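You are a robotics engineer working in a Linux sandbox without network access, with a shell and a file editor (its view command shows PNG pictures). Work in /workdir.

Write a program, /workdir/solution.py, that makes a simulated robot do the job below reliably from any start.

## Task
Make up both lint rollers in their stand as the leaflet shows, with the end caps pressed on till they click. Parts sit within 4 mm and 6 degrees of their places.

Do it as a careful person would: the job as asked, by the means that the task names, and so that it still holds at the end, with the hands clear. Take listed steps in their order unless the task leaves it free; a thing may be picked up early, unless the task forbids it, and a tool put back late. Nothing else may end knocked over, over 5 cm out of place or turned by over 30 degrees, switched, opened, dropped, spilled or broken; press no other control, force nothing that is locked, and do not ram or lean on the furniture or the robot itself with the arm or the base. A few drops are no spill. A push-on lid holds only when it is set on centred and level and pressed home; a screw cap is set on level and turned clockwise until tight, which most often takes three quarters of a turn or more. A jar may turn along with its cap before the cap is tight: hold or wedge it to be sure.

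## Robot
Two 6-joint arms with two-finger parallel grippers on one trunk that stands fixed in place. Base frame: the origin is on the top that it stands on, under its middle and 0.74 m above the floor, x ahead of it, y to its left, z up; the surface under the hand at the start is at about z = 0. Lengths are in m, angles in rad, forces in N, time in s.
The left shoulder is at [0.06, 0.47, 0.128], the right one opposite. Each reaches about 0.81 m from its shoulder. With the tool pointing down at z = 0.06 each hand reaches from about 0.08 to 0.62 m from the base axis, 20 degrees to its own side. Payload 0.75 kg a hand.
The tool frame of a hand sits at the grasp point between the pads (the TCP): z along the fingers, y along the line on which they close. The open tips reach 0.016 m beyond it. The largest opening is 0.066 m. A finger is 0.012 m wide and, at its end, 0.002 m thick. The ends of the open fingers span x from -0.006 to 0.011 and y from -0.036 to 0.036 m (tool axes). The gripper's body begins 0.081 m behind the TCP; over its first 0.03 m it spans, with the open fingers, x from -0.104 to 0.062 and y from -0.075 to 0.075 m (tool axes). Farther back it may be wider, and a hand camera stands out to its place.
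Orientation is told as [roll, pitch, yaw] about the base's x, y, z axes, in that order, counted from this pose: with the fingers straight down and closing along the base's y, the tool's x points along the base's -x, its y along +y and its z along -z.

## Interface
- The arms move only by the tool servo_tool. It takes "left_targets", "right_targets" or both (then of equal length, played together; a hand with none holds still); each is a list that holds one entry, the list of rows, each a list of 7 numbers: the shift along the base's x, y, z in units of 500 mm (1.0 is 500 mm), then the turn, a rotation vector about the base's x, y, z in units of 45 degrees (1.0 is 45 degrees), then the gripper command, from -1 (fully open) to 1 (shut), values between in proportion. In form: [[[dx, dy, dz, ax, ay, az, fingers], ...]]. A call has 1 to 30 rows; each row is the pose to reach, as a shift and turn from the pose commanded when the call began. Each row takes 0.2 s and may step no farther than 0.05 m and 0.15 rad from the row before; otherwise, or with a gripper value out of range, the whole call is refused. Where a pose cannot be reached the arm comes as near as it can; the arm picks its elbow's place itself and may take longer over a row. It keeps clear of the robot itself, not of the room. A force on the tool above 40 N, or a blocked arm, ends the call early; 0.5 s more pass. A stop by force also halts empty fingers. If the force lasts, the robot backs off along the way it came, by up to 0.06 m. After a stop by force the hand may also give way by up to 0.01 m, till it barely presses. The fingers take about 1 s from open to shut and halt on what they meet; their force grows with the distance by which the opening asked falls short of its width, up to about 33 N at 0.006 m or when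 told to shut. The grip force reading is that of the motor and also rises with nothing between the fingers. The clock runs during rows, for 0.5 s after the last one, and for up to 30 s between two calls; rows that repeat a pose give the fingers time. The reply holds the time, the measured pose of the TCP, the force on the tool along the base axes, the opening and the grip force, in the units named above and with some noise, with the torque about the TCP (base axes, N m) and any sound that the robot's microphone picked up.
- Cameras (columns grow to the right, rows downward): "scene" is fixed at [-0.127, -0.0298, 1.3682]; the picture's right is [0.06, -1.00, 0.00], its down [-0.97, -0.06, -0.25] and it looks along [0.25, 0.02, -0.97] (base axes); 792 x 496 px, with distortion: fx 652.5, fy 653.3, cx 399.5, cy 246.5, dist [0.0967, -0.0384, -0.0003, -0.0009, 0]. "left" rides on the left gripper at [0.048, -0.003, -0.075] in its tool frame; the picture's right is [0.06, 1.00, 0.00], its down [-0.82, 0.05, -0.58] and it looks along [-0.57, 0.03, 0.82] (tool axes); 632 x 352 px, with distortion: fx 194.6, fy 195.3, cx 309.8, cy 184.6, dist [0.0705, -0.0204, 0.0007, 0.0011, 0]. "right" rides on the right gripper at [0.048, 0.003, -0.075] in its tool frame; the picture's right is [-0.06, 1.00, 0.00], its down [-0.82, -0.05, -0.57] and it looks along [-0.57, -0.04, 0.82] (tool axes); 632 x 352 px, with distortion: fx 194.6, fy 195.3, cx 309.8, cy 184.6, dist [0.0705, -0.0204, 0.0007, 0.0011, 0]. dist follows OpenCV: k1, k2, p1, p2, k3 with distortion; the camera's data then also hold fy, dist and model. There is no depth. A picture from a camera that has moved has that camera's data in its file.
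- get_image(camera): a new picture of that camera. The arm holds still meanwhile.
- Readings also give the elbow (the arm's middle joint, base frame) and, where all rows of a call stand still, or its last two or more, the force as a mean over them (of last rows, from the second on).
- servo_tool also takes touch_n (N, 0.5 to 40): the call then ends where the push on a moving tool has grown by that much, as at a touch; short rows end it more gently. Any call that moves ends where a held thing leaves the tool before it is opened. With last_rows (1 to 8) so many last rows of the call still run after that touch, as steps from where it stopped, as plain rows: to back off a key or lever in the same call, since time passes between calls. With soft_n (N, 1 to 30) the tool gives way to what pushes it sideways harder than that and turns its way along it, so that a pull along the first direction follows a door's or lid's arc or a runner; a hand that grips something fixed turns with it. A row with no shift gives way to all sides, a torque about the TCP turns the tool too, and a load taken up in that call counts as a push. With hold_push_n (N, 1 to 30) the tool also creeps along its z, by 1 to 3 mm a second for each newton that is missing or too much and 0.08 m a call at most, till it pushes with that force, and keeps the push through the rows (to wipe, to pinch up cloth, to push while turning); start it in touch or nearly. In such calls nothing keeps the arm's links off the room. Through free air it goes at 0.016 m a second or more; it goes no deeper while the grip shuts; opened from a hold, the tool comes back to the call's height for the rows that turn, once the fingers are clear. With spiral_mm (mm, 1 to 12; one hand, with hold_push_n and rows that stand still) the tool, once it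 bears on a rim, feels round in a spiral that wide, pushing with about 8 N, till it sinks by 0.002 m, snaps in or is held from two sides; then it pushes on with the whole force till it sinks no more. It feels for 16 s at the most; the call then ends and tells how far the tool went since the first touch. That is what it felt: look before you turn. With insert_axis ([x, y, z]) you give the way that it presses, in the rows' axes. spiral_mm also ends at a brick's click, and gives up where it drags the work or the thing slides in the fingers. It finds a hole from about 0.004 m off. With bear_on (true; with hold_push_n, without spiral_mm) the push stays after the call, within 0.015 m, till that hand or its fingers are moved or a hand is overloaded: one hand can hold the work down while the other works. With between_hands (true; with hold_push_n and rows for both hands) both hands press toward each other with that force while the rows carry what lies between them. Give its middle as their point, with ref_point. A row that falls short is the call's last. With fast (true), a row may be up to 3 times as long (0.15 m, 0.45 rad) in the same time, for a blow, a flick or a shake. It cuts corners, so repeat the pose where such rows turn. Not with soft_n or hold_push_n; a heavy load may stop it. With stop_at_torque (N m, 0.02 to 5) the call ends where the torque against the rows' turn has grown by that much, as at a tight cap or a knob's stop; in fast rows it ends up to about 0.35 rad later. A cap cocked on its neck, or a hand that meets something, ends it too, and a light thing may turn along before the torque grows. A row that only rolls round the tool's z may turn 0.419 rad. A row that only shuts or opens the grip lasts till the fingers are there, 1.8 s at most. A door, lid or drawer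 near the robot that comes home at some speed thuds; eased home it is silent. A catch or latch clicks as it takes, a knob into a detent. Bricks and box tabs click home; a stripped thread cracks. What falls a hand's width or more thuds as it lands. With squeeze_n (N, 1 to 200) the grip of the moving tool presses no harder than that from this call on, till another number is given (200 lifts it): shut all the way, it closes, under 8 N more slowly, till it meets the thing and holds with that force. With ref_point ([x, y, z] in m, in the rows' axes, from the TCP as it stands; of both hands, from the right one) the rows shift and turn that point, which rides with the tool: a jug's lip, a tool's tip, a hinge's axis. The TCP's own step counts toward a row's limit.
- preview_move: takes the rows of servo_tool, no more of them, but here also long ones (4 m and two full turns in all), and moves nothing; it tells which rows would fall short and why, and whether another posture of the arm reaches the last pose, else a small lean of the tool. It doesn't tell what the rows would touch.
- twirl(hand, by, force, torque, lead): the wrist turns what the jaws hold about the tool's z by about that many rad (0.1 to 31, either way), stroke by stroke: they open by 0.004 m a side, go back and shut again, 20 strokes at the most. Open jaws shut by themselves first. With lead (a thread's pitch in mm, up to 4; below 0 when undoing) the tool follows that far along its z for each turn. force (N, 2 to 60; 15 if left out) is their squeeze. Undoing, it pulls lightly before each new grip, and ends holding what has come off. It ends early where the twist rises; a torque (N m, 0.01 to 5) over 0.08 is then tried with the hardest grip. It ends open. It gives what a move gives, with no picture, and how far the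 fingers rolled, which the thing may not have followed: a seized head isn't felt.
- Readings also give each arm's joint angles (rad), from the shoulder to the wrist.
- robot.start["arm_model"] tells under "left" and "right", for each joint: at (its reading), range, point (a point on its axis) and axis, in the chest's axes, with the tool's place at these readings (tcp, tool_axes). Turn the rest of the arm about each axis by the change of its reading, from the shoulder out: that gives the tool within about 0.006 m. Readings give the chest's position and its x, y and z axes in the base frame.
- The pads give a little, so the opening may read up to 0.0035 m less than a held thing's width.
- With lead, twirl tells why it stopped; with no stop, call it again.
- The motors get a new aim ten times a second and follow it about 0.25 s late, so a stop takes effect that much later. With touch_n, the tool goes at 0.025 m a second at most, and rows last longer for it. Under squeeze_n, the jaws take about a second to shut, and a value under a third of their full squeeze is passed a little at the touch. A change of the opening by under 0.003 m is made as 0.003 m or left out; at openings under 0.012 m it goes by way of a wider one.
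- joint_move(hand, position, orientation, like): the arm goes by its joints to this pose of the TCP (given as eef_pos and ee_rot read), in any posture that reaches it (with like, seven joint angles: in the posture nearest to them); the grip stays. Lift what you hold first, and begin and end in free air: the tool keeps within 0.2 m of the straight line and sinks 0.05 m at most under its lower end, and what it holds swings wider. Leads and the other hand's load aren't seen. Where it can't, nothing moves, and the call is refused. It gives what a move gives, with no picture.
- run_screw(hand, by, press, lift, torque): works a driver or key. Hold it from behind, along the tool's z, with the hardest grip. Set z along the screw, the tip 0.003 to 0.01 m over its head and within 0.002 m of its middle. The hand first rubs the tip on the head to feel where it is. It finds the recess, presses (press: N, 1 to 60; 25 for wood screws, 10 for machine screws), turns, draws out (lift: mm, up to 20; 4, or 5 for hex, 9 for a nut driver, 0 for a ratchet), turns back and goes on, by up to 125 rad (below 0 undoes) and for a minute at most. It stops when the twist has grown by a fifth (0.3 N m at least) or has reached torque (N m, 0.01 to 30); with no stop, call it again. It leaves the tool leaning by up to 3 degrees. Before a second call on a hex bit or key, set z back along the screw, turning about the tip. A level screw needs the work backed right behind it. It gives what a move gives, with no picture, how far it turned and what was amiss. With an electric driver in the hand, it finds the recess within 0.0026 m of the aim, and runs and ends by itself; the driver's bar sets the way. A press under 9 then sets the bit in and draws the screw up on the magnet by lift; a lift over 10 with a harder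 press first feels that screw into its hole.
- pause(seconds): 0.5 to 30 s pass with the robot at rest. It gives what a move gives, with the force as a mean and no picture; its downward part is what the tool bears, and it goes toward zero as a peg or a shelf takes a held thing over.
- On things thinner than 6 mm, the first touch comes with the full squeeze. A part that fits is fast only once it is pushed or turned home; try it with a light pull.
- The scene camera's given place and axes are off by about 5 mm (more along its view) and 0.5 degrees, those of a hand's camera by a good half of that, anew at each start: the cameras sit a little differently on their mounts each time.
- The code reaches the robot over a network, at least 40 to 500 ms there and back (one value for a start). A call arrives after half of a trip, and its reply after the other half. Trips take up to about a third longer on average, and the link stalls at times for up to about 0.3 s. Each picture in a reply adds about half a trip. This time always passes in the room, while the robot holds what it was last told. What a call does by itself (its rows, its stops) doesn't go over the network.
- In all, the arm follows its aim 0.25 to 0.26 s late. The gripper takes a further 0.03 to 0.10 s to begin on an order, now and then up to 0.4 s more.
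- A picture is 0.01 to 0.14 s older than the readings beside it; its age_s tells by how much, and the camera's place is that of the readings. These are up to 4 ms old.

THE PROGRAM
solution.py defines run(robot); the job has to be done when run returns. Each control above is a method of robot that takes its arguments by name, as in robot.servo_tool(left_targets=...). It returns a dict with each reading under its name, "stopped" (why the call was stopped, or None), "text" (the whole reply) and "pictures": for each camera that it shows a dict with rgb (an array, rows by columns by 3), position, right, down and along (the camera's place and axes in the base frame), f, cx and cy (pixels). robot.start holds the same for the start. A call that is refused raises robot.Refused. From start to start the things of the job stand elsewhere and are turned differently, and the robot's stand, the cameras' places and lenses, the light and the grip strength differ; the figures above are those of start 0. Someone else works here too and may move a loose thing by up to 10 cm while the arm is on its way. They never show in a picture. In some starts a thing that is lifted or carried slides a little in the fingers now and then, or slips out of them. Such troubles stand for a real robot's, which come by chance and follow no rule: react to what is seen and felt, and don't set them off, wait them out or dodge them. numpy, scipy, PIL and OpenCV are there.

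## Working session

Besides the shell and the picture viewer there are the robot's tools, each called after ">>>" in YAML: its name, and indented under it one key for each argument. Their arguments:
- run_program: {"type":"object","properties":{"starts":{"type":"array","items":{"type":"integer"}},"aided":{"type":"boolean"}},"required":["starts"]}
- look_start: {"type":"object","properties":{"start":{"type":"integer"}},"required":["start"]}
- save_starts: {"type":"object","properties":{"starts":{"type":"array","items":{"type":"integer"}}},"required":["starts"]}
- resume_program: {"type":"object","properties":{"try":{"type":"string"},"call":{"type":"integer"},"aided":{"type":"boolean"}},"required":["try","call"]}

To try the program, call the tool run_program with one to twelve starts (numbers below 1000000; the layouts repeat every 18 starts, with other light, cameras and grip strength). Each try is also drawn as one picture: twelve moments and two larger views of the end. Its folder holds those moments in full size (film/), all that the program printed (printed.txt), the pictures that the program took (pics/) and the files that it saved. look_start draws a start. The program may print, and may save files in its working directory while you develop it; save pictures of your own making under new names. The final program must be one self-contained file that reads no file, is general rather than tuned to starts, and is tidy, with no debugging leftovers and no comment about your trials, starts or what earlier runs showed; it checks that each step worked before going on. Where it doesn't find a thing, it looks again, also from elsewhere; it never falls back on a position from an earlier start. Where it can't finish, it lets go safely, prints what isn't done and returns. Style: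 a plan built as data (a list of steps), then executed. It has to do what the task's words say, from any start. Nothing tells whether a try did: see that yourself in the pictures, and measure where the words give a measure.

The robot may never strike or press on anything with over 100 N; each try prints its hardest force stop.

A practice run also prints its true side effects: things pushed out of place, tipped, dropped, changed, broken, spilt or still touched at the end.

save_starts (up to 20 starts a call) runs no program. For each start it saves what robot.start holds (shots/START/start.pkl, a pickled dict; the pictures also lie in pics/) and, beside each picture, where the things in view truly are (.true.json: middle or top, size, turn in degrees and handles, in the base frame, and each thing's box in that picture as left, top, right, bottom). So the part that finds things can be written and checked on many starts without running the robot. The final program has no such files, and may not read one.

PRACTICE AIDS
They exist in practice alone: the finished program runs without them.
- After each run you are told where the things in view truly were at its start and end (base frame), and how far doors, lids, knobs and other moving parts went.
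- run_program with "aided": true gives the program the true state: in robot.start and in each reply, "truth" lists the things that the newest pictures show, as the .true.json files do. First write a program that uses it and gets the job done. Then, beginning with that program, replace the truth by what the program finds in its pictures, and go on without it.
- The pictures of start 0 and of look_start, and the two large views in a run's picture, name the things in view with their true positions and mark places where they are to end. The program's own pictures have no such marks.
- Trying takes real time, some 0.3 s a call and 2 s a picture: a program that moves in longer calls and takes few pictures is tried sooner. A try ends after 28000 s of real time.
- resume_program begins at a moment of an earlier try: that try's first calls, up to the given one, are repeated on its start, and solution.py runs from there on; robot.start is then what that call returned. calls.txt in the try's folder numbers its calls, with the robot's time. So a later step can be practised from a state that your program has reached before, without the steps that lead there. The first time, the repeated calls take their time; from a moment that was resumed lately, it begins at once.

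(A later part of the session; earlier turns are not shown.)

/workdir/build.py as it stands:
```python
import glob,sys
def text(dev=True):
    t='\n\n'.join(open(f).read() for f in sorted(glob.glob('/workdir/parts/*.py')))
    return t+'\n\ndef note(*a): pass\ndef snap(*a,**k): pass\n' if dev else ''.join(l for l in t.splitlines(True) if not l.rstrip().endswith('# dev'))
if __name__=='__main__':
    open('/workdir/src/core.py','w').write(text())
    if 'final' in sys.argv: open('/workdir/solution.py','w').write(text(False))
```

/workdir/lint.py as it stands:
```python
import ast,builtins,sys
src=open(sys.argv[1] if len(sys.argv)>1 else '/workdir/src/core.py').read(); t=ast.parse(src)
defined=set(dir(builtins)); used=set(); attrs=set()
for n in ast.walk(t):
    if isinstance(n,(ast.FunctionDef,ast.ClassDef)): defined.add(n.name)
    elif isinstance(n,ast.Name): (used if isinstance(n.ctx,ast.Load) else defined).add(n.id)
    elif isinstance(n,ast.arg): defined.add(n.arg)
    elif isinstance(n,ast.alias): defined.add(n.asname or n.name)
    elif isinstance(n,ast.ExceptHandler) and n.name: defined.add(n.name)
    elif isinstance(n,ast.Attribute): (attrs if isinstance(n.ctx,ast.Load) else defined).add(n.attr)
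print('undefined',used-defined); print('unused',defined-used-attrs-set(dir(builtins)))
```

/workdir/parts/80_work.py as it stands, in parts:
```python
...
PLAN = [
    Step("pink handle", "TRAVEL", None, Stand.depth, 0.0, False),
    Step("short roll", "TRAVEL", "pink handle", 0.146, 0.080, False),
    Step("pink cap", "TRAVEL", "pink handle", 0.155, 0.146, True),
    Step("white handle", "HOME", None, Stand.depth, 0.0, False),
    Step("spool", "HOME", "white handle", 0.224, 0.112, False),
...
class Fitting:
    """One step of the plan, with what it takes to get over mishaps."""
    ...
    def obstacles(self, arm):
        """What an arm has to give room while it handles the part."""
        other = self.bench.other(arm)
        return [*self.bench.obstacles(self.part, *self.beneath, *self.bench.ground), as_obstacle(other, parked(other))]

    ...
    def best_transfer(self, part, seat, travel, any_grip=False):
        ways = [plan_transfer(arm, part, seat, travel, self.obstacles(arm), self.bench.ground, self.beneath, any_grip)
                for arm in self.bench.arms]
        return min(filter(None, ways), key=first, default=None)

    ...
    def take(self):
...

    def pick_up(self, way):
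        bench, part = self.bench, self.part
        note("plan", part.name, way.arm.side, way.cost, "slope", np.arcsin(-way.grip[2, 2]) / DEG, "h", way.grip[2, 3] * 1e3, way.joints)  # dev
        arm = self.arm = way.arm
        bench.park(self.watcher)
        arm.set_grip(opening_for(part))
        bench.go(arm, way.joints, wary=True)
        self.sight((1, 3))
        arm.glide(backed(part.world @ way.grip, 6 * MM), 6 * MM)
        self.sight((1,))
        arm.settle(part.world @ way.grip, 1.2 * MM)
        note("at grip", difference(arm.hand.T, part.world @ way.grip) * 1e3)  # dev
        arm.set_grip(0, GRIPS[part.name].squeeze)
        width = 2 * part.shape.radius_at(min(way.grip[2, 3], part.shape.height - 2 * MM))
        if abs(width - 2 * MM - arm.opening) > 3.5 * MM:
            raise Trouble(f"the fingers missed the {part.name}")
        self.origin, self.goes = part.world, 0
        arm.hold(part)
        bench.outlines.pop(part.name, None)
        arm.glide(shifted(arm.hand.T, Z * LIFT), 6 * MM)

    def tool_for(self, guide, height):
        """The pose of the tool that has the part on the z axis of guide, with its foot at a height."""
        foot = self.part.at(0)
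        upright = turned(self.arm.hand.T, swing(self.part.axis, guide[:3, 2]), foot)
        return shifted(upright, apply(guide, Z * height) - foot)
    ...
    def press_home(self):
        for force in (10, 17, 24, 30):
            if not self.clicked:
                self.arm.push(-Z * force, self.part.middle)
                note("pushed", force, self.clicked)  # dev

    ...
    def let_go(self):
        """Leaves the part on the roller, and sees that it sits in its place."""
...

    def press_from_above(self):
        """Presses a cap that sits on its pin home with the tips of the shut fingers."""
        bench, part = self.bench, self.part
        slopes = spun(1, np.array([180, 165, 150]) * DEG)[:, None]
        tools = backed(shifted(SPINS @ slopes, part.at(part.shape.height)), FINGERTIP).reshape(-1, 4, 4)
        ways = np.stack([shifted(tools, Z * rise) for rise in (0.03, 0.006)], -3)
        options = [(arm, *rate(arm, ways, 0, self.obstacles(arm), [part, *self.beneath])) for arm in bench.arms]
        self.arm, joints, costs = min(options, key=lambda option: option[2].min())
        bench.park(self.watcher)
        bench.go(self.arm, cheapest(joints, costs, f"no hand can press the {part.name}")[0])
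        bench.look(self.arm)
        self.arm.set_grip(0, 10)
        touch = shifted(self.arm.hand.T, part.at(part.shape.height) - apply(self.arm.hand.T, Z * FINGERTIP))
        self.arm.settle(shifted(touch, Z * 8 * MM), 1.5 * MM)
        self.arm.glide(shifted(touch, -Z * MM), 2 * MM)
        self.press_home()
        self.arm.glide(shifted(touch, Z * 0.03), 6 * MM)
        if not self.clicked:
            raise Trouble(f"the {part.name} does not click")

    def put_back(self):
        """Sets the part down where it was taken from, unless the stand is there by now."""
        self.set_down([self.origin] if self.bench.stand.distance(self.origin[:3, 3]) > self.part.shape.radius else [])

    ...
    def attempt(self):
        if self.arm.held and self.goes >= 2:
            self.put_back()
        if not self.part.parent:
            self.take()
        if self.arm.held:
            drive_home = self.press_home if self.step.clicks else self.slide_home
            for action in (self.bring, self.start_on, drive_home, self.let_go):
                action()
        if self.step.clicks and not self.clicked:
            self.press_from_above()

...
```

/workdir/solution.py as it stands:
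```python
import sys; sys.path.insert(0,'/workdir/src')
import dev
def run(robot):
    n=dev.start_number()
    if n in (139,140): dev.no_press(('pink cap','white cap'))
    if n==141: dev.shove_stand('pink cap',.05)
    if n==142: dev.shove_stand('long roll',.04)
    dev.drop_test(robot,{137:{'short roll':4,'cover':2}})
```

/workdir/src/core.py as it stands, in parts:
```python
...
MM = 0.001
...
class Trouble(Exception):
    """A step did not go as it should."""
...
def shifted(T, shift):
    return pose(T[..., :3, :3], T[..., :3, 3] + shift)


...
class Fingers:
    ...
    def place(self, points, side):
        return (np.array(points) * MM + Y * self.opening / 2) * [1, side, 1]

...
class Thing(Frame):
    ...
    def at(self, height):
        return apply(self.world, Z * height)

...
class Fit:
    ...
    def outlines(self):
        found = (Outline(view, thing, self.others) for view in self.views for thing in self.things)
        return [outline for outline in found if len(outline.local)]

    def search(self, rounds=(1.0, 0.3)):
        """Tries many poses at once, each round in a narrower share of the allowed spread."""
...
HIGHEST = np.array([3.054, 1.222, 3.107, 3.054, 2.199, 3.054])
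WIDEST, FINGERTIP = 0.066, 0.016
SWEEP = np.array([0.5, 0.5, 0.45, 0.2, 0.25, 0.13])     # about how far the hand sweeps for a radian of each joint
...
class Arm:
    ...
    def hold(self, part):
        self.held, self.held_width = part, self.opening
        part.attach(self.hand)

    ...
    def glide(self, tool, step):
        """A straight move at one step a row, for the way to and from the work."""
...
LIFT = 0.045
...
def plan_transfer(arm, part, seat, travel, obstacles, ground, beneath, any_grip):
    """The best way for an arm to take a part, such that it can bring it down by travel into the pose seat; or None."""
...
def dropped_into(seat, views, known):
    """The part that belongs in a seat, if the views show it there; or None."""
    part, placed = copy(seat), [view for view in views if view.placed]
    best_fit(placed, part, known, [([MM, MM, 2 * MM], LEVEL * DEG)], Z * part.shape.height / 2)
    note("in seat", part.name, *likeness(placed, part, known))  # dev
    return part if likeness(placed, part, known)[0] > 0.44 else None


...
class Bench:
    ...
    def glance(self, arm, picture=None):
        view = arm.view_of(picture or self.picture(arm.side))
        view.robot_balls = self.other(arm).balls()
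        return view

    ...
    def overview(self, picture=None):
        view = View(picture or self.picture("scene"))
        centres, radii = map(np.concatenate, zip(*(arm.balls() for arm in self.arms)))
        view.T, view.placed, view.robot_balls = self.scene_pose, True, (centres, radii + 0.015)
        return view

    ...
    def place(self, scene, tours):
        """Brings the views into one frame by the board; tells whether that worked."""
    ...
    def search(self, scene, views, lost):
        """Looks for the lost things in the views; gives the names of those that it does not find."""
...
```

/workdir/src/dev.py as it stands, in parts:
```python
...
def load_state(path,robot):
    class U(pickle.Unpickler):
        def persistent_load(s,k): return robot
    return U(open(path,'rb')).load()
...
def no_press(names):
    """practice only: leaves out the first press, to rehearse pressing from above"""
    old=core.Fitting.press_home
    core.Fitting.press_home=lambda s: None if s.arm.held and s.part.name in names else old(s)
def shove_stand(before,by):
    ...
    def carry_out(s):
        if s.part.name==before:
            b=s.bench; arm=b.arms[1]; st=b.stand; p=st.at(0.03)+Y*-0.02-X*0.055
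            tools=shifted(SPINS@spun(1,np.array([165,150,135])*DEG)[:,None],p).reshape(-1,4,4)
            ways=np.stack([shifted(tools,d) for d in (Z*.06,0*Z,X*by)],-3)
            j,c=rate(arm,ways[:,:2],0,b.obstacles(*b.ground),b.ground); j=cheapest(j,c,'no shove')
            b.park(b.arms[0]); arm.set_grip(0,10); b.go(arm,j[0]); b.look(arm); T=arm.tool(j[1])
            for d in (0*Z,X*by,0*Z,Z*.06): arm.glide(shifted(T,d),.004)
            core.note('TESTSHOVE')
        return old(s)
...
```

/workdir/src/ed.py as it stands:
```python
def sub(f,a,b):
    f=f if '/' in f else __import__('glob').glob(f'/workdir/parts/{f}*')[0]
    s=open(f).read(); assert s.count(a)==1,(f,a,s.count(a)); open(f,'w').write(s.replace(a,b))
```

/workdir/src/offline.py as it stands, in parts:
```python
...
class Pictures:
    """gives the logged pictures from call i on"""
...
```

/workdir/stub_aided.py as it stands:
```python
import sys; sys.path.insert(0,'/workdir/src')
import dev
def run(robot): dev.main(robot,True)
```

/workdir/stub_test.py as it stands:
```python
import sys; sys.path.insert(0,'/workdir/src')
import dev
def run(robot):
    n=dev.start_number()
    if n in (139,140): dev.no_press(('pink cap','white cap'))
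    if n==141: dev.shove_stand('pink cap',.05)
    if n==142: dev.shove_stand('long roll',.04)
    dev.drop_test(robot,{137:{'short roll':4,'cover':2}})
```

```bash
cd /workdir && python3 - <<'E'
import sys,re; sys.path.insert(0,'src')
from ed import sub
s=open('parts/80_work.py').read()
a=s.index('    def press_from_above'); b=s.index('    def put_back')
sub('80',s[a:b],'''    def press_again(self):
        """Takes a fresh hold of a cap that sits loose on its pin, and presses it home."""
        way = self.best_transfer(self.part, self.seat, self.travel)
        if way:
            self.take_hold(way)
            self.press_home()
            self.let_go()
        if not self.clicked:
            raise Trouble(f"the {self.part.name} has not clicked")

''')
sub('80','self.press_from_above()','self.press_again()')
sub('80','''        ways = [plan_transfer(arm, part, seat, travel, self.obstacles(arm), self.bench.ground, self.beneath, any_grip)
                for arm in self.bench.arms]
''','''        ground, beneath = self.bench.ground, self.beneath
        if part.parent:
            ground, beneath = ground + beneath, []
        ways = [plan_transfer(arm, part, seat, travel, self.obstacles(arm), ground, beneath, any_grip)
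                for arm in self.bench.arms]
''')
sub('80','''    def pick_up(self, way):
        bench, part''','''    def take_hold(self, way):
        bench, part''')
sub('80','''        self.origin, self.goes = part.world, 0
        arm.hold(part)
        bench.outlines.pop(part.name, None)
        arm.glide(shifted(arm.hand.T, Z * LIFT), 6 * MM)
''','''        arm.hold(part)
        bench.outlines.pop(part.name, None)

    def pick_up(self, way):
        self.take_hold(way)
        self.origin, self.goes = self.part.world, 0
        self.arm.glide(shifted(self.arm.hand.T, Z * LIFT), 6 * MM)
''')
sub('80','(10, 17, 24, 30)','(10, 15, 20, 25)')
sub('40','WIDEST, FINGERTIP = 0.066, 0.016','WIDEST = 0.066')
sub('/workdir/src/dev.py','''    core.Fitting.press_home=lambda s: None if s.arm.held and s.part.name in names else old(s)''','''    names=list(names)
    core.Fitting.press_home=lambda s: names.remove(s.part.name) if s.part.name in names else old(s)''')
sub('/workdir/src/dev.py',"p=st.at(0.03)+Y*-0.02-X*0.055","p=st.at(0.04)+Y*-0.02-X*0.07")
sub('/workdir/src/dev.py',"np.array([165,150,135])","np.array([150,135,120])")
sub('/workdir/src/dev.py',"X*by,0*Z,Z*.06","X*(by+.015),0*Z,Z*.06")
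E
grep -n FINGERTIP parts/*; python3 build.py && python3 lint.py
cat > t73.py <<'E'
import sys; sys.path.insert(0,'/workdir/src')
from offline import *
core.note=print
run='023_start137'; R=Pictures(run,0); B=dev.load_state(glob.glob(f'runs/{run}/state_*_1.pkl')[0],R)
F=Fitting(B,PLAN[1]); B.outlines.pop('short roll')
for lo,hi in ((113,152),(152,189),(189,228)):
    V={'left':[],'right':[]}
    for i in range(lo,hi):
        n,k,r=R.L[i]
        if n=='joint_move': B.arms[k['hand']=='right'].take(r)
        elif n=='get_image':
            R.i=i-1
            if k['camera']=='scene': sc=B.overview()
            else: V[k['camera']].append(B.glance(B.arms[k['camera']=='right']))
    B.place(sc,list(V.values())); views=sum(V.values(),[])
    print(B.search(sc,views,{'short roll'}),F.part.parent.name,F.foot)
    for st in PLAN[2:4]:
        G=Fitting(B,st); print(dropped_into(B.seats[st.part],[sc,*views],B.things))
    F=Fitting(B,PLAN[1])
E
export OMP_NUM_THREADS=1 OPENBLAS_NUM_THREADS=1; python3 t73.py | cut -c1-200
```

```text
undefined set()
unused {'coarse', 'hue', 'run'}
place [[0.95, 0.89, 0.92, 0.87, 0.84, 0.96], [0.96, 0.86, 0.95, 0.95, 0.87, 0.98]] [-11.2  -7.5   2.7   5.9  -5.3  -0.6] [-9.8 -5.6  1.1 -2.3 -3.2  1.1]
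in seat short roll 0.5781596309585401 370
found short roll [310.7 -83.8  97.2] [ 0.  0.  1.] [0.25, 0.25, 0.2, 0.18, 0.15]
set() pink handle [-0.   0.   0.1]
in seat pink cap 0.1761257881711546 282
None
in seat white handle 0.1994029143618058 545
None
place [[0.93, 0.8, 0.87, 0.9, 0.88, 0.94], [0.98, 0.94, 0.94, 0.96, 0.82, 0.96]] [-11.5  -7.7   3.4   6.2  -5.4  -0.6] [-9.9 -5.7  1.3 -2.6 -3.3  1.1]
in seat short roll 0.6573896044453443 368
found short roll [311. -84.  97.] [-0. -0.  1.] [0.24, 0.24, 0.21, 0.2, 0.2]
set() pink handle [ 0.   0.   0.1]
in seat pink cap 0.1727225833115818 306
None
in seat white handle 0.20656712871968472 579
None
place [[0.97, 0.88, 0.91, 0.82, 0.83, 0.94], [0.98, 0.88, 0.94, 0.94, 0.9, 0.98]] [-11.7  -7.8   3.6   6.4  -5.5  -0.6] [-10.   -5.8   1.5  -2.9  -3.8   1.1]
in seat short roll 0.6428457765485149 399
found short roll [311.  -84.2  97.7] [-0. -0.  1.] [0.23, 0.22, 0.21, 0.21, 0.19]
set() pink handle [ 0.  -0.   0.1]
in seat pink cap 0.16890177793934466 349
None
in seat white handle 0.1984492024718021 674
None
```

>>> run_program:
  starts: [139,140,141,142]
  aided: true

```text
start 139: the program ran to its end; ended at 773 s after 487 calls; force stops 0; side effects: none; picture: runs/025_start139/film.png
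truly, at the start (base frame, m): pink roller handle middle [0.262, -0.231, 0.03], turned -90.0 degrees; short sticky roll middle [0.213, -0.3, 0.04], turned -105.0 degrees; white roller handle middle [0.267, 0.169, 0.037], turned -90.0 degrees; blue spool middle [0.306, 0.349, 0.051], turned 164.0 degrees; long sticky roll middle [0.376, 0.305, 0.058], turned 70.0 degrees; clear roller cover middle [0.146, -0.086, 0.073], turned 143.0 degrees; pink end cap middle [0.106, -0.216, 0.008], turned 120.0 degrees; white end cap middle [0.17, 0.281, 0.016], turned 154.0 degrees; roller stand middle [0.265, -0.032, 0.031], turned -90.0 degrees; red felt board middle [0.265, -0.032, 0.019], turned -90.0 degrees; lint roller leaflet middle [0.526, -0.017, 0.133], turned -88.0 degrees; pink t-shirt middle [0.334, -0.556, 0.041], its own corners (two of the hem, then the upper outer ends) [[0.415, -0.56, 0.006], [0.329, -0.579, 0.006], [0.313, -0.474, 0.015], [0.392, -0.615, 0.01]], the middle of its top edge [0.239, -0.503, 0.006], 16% lying open; small washing tub middle [0.34, -0.552, 0.045], turned 90.0 degrees
truly, at the end (base frame, m): pink roller handle middle [0.266, -0.078, 0.094], turned -9.0 degrees; short sticky roll middle [0.266, -0.078, 0.128], turned -15.0 degrees; white roller handle middle [0.266, 0.01, 0.128], turned -161.0 degrees; blue spool middle [0.265, 0.01, 0.179], turned 74.0 degrees; long sticky roll middle [0.266, 0.01, 0.178], turned -21.0 degrees; clear roller cover middle [0.265, 0.01, 0.188], turned 174.0 degrees; pink end cap middle [0.266, -0.078, 0.17], turned 135.0 degrees; white end cap middle [0.266, 0.01, 0.239], turned 64.0 degrees; pink t-shirt middle [0.334, -0.556, 0.041], its own corners (two of the hem, then the upper outer ends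) [[0.415, -0.56, 0.006], [0.329, -0.579, 0.006], [0.313, -0.474, 0.015], [0.392, -0.615, 0.01]], the middle of its top edge [0.239, -0.503, 0.006], 16% lying open; small washing tub middle [0.34, -0.552, 0.045], turned 90.0 degrees; lint roller leaflet middle [0.526, -0.017, 0.133], turned -88.0 degrees; roller stand middle [0.265, -0.032, 0.031], turned -90.0 degrees
Both rollers are made up.

start 140: the program ran to its end; ended at 745 s after 476 calls; force stops 0; side effects: none; picture: runs/025_start140/film.png
truly, at the start (base frame, m): pink roller handle middle [0.212, -0.181, 0.03], turned -90.0 degrees; short sticky roll middle [0.222, -0.254, 0.04], turned -11.0 degrees; white roller handle middle [0.217, 0.219, 0.037], turned -90.0 degrees; blue spool middle [0.291, 0.309, 0.059], turned -43.0 degrees; long sticky roll middle [0.312, 0.456, 0.02], turned -179.0 degrees; clear roller cover middle [0.1, -0.021, 0.073], turned 11.0 degrees; pink end cap middle [0.34, -0.32, 0.016], turned -179.0 degrees; white end cap middle [0.099, 0.068, 0.016], turned 93.0 degrees; pink t-shirt middle [0.284, -0.506, 0.041], its own corners (two of the hem, then the upper outer ends) [[0.365, -0.51, 0.006], [0.279, -0.529, 0.006], [0.263, -0.424, 0.015], [0.342, -0.565, 0.01]], the middle of its top edge [0.189, -0.453, 0.006], 16% lying open; small washing tub middle [0.29, -0.502, 0.045], turned 90.0 degrees; roller stand middle [0.215, 0.018, 0.031], turned -90.0 degrees; red felt board middle [0.215, 0.018, 0.019], turned -90.0 degrees; lint roller leaflet middle [0.482, -0.04, 0.133], turned -89.0 degrees
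truly, at the end (base frame, m): pink roller handle middle [0.215, -0.028, 0.094], turned 9.0 degrees; short sticky roll middle [0.215, -0.027, 0.128], turned 66.0 degrees; white roller handle middle [0.214, 0.06, 0.128], turned -159.0 degrees; long sticky roll middle [0.215, 0.06, 0.178], turned 90.0 degrees; clear roller cover middle [0.215, 0.059, 0.188], turned 43.0 degrees; pink end cap middle [0.215, -0.028, 0.17], turned -88.0 degrees; white end cap middle [0.214, 0.06, 0.239], turned 50.0 degrees; pink t-shirt middle [0.284, -0.506, 0.041], its own corners (two of the hem, then the upper outer ends) [[0.365, -0.51, 0.006], [0.279, -0.529, 0.006], [0.263, -0.424, 0.015], [0.342, -0.565, 0.01]], the middle of its top edge [0.189, -0.453, 0.006], 16% lying open; small washing tub middle [0.29, -0.502, 0.045], turned 90.0 degrees; lint roller leaflet middle [0.482, -0.04, 0.133], turned -89.0 degrees
Both rollers are made up.

start 141: the program ran to its end; ended at 729 s after 493 calls; force stops 0; side effects: none; picture: runs/025_start141/film.png
truly, at the start (base frame, m): pink roller handle middle [0.263, -0.231, 0.03], turned -90.0 degrees; short sticky roll middle [0.273, -0.325, 0.04], turned -19.0 degrees; white roller handle middle [0.267, 0.169, 0.037], turned -90.0 degrees; blue spool middle [0.41, 0.345, 0.051], turned -128.0 degrees; long sticky roll middle [0.126, 0.074, 0.058], turned -155.0 degrees; clear roller cover middle [0.327, -0.413, 0.065], turned -38.0 degrees; pink end cap middle [0.325, -0.315, 0.016], turned 175.0 degrees; white end cap middle [0.421, 0.273, 0.012], turned 128.0 degrees; roller stand middle [0.265, -0.032, 0.031], turned -90.0 degrees; red felt board middle [0.265, -0.032, 0.019], turned -90.0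 degrees; lint roller leaflet middle [0.53, -0.056, 0.133], turned -90.0 degrees; pink t-shirt middle [0.334, -0.556, 0.041], its own corners (two of the hem, then the upper outer ends) [[0.415, -0.56, 0.006], [0.329, -0.579, 0.006], [0.314, -0.474, 0.015], [0.392, -0.615, 0.01]], the middle of its top edge [0.239, -0.503, 0.006], 16% lying open; small washing tub middle [0.34, -0.552, 0.045], turned 90.0 degrees
truly, at the end (base frame, m): pink roller handle middle [0.312, -0.068, 0.094], turned -44.0 degrees; short sticky roll middle [0.312, -0.068, 0.128], turned 81.0 degrees; white roller handle middle [0.296, 0.018, 0.128], turned -148.0 degrees; long sticky roll middle [0.296, 0.019, 0.178], turned -85.0 degrees; clear roller cover middle [0.295, 0.018, 0.188], turned 92.0 degrees; pink end cap middle [0.312, -0.068, 0.17], turned -88.0 degrees; white end cap middle [0.295, 0.018, 0.239], turned 65.0 degrees; pink t-shirt middle [0.334, -0.556, 0.041], its own corners (two of the hem, then the upper outer ends) [[0.415, -0.56, 0.006], [0.329, -0.579, 0.006], [0.314, -0.474, 0.015], [0.392, -0.615, 0.01]], the middle of its top edge [0.239, -0.503, 0.006], 16% lying open; small washing tub middle [0.34, -0.552, 0.045], turned 90.0 degrees; lint roller leaflet middle [0.53, -0.056, 0.133], turned -90.0 degrees; roller stand middle [0.303, -0.023, 0.031], turned -80.0 degrees; red felt board middle [0.265, -0.032, 0.019], turned -90.0 degrees
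Fitting the pink cap: the stand has been moved.
Both rollers are made up.

start 142: the program ran to its end; ended at 813 s after 567 calls; force stops 0; side effects: none; picture: runs/025_start142/film.png
truly, at the start (base frame, m): pink roller handle middle [0.362, -0.181, 0.03], turned -90.0 degrees; short sticky roll middle [0.347, -0.313, 0.04], turned 178.0 degrees; white roller handle middle [0.367, 0.219, 0.037], turned -90.0 degrees; blue spool middle [0.273, 0.122, 0.059], turned -109.0 degrees; long sticky roll middle [0.146, 0.027, 0.019], turned -84.0 degrees; clear roller cover middle [0.246, -0.223, 0.073], turned -177.0 degrees; pink end cap middle [0.255, -0.079, 0.016], turned -73.0 degrees; white end cap middle [0.41, 0.328, 0.016], turned 137.0 degrees; roller stand middle [0.365, 0.018, 0.031], turned -90.0 degrees; red felt board middle [0.365, 0.018, 0.019], turned -90.0 degrees; lint roller leaflet middle [0.626, 0.024, 0.133], turned -88.0 degrees; pink t-shirt middle [0.434, -0.506, 0.041], its own corners (two of the hem, then the upper outer ends) [[0.515, -0.51, 0.006], [0.429, -0.529, 0.006], [0.413, -0.424, 0.015], [0.492, -0.565, 0.01]], the middle of its top edge [0.339, -0.453, 0.006], 16% lying open; small washing tub middle [0.44, -0.502, 0.045], turned 90.0 degrees
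truly, at the end (base frame, m): pink roller handle middle [0.398, -0.018, 0.094], turned -14.0 degrees; short sticky roll middle [0.397, -0.018, 0.128], turned -39.0 degrees; white roller handle middle [0.388, 0.069, 0.128], turned 168.0 degrees; blue spool middle [0.388, 0.069, 0.179], turned -145.0 degrees; long sticky roll middle [0.388, 0.069, 0.178], turned -143.0 degrees; clear roller cover middle [0.387, 0.069, 0.188], turned -140.0 degrees; pink end cap middle [0.398, -0.018, 0.17], turned -81.0 degrees; white end cap middle [0.388, 0.069, 0.239], turned 57.0 degrees; pink t-shirt middle [0.434, -0.506, 0.041], its own corners (two of the hem, then the upper outer ends) [[0.515, -0.51, 0.006], [0.429, -0.529, 0.006], [0.413, -0.424, 0.015], [0.492, -0.565, 0.01]], the middle of its top edge [0.339, -0.453, 0.006], 16% lying open; small washing tub middle [0.44, -0.502, 0.045], turned 90.0 degrees; roller stand middle [0.392, 0.027, 0.031], turned -83.0 degrees; red felt board middle [0.365, 0.018, 0.019], turned -90.0 degrees
Fitting the long roll: the stand has been moved.
Fitting the white cap: the white cap is not where it was.
Both rollers are made up.
```

```bash
cd /workdir && grep -E "found white cap|sight white cap|TROUBLE|kept" runs/025_start142/out.txt | cut -c1-200; grep pushed runs/025*/out.txt; cp stub_aided.py solution.py
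```

```text
37 found white cap [ 414.8  342.     8. ] [ 0.  0.  1.] [0.81, 0.81, 0.5, 0.49, 0.46]
322 kept stand -0.27 128.56 133
322 TROUBLE the stand has been moved
326 kept stand -0.27 128.56 133
427 sight white cap [-2.4  1.3 -0.1] [-0. -0.  1.] 0.21 120
427 TROUBLE the white cap is not where it was
469 found white cap [ 317.8  334.9    8. ] [ 0.  0.  1.] [0.75, 0.75, 0.52, 0.51, 0.48]
476 sight white cap [-0.1 -0.   0.1] [ 0.  0.  1.] 0.78 120
478 sight white cap [ 0.1  0.  -0.1] [ 0.  0.  1.] 0.72 156
runs/025_start139/out.txt:192 pushed 10 True
runs/025_start139/out.txt:426 pushed 10 True
runs/025_start140/out.txt:196 pushed 10 True
runs/025_start140/out.txt:416 pushed 10 True
runs/025_start141/out.txt:232 pushed 10 True
runs/025_start141/out.txt:429 pushed 10 True
runs/025_start142/out.txt:191 pushed 10 True
runs/025_start142/out.txt:503 pushed 10 True
```

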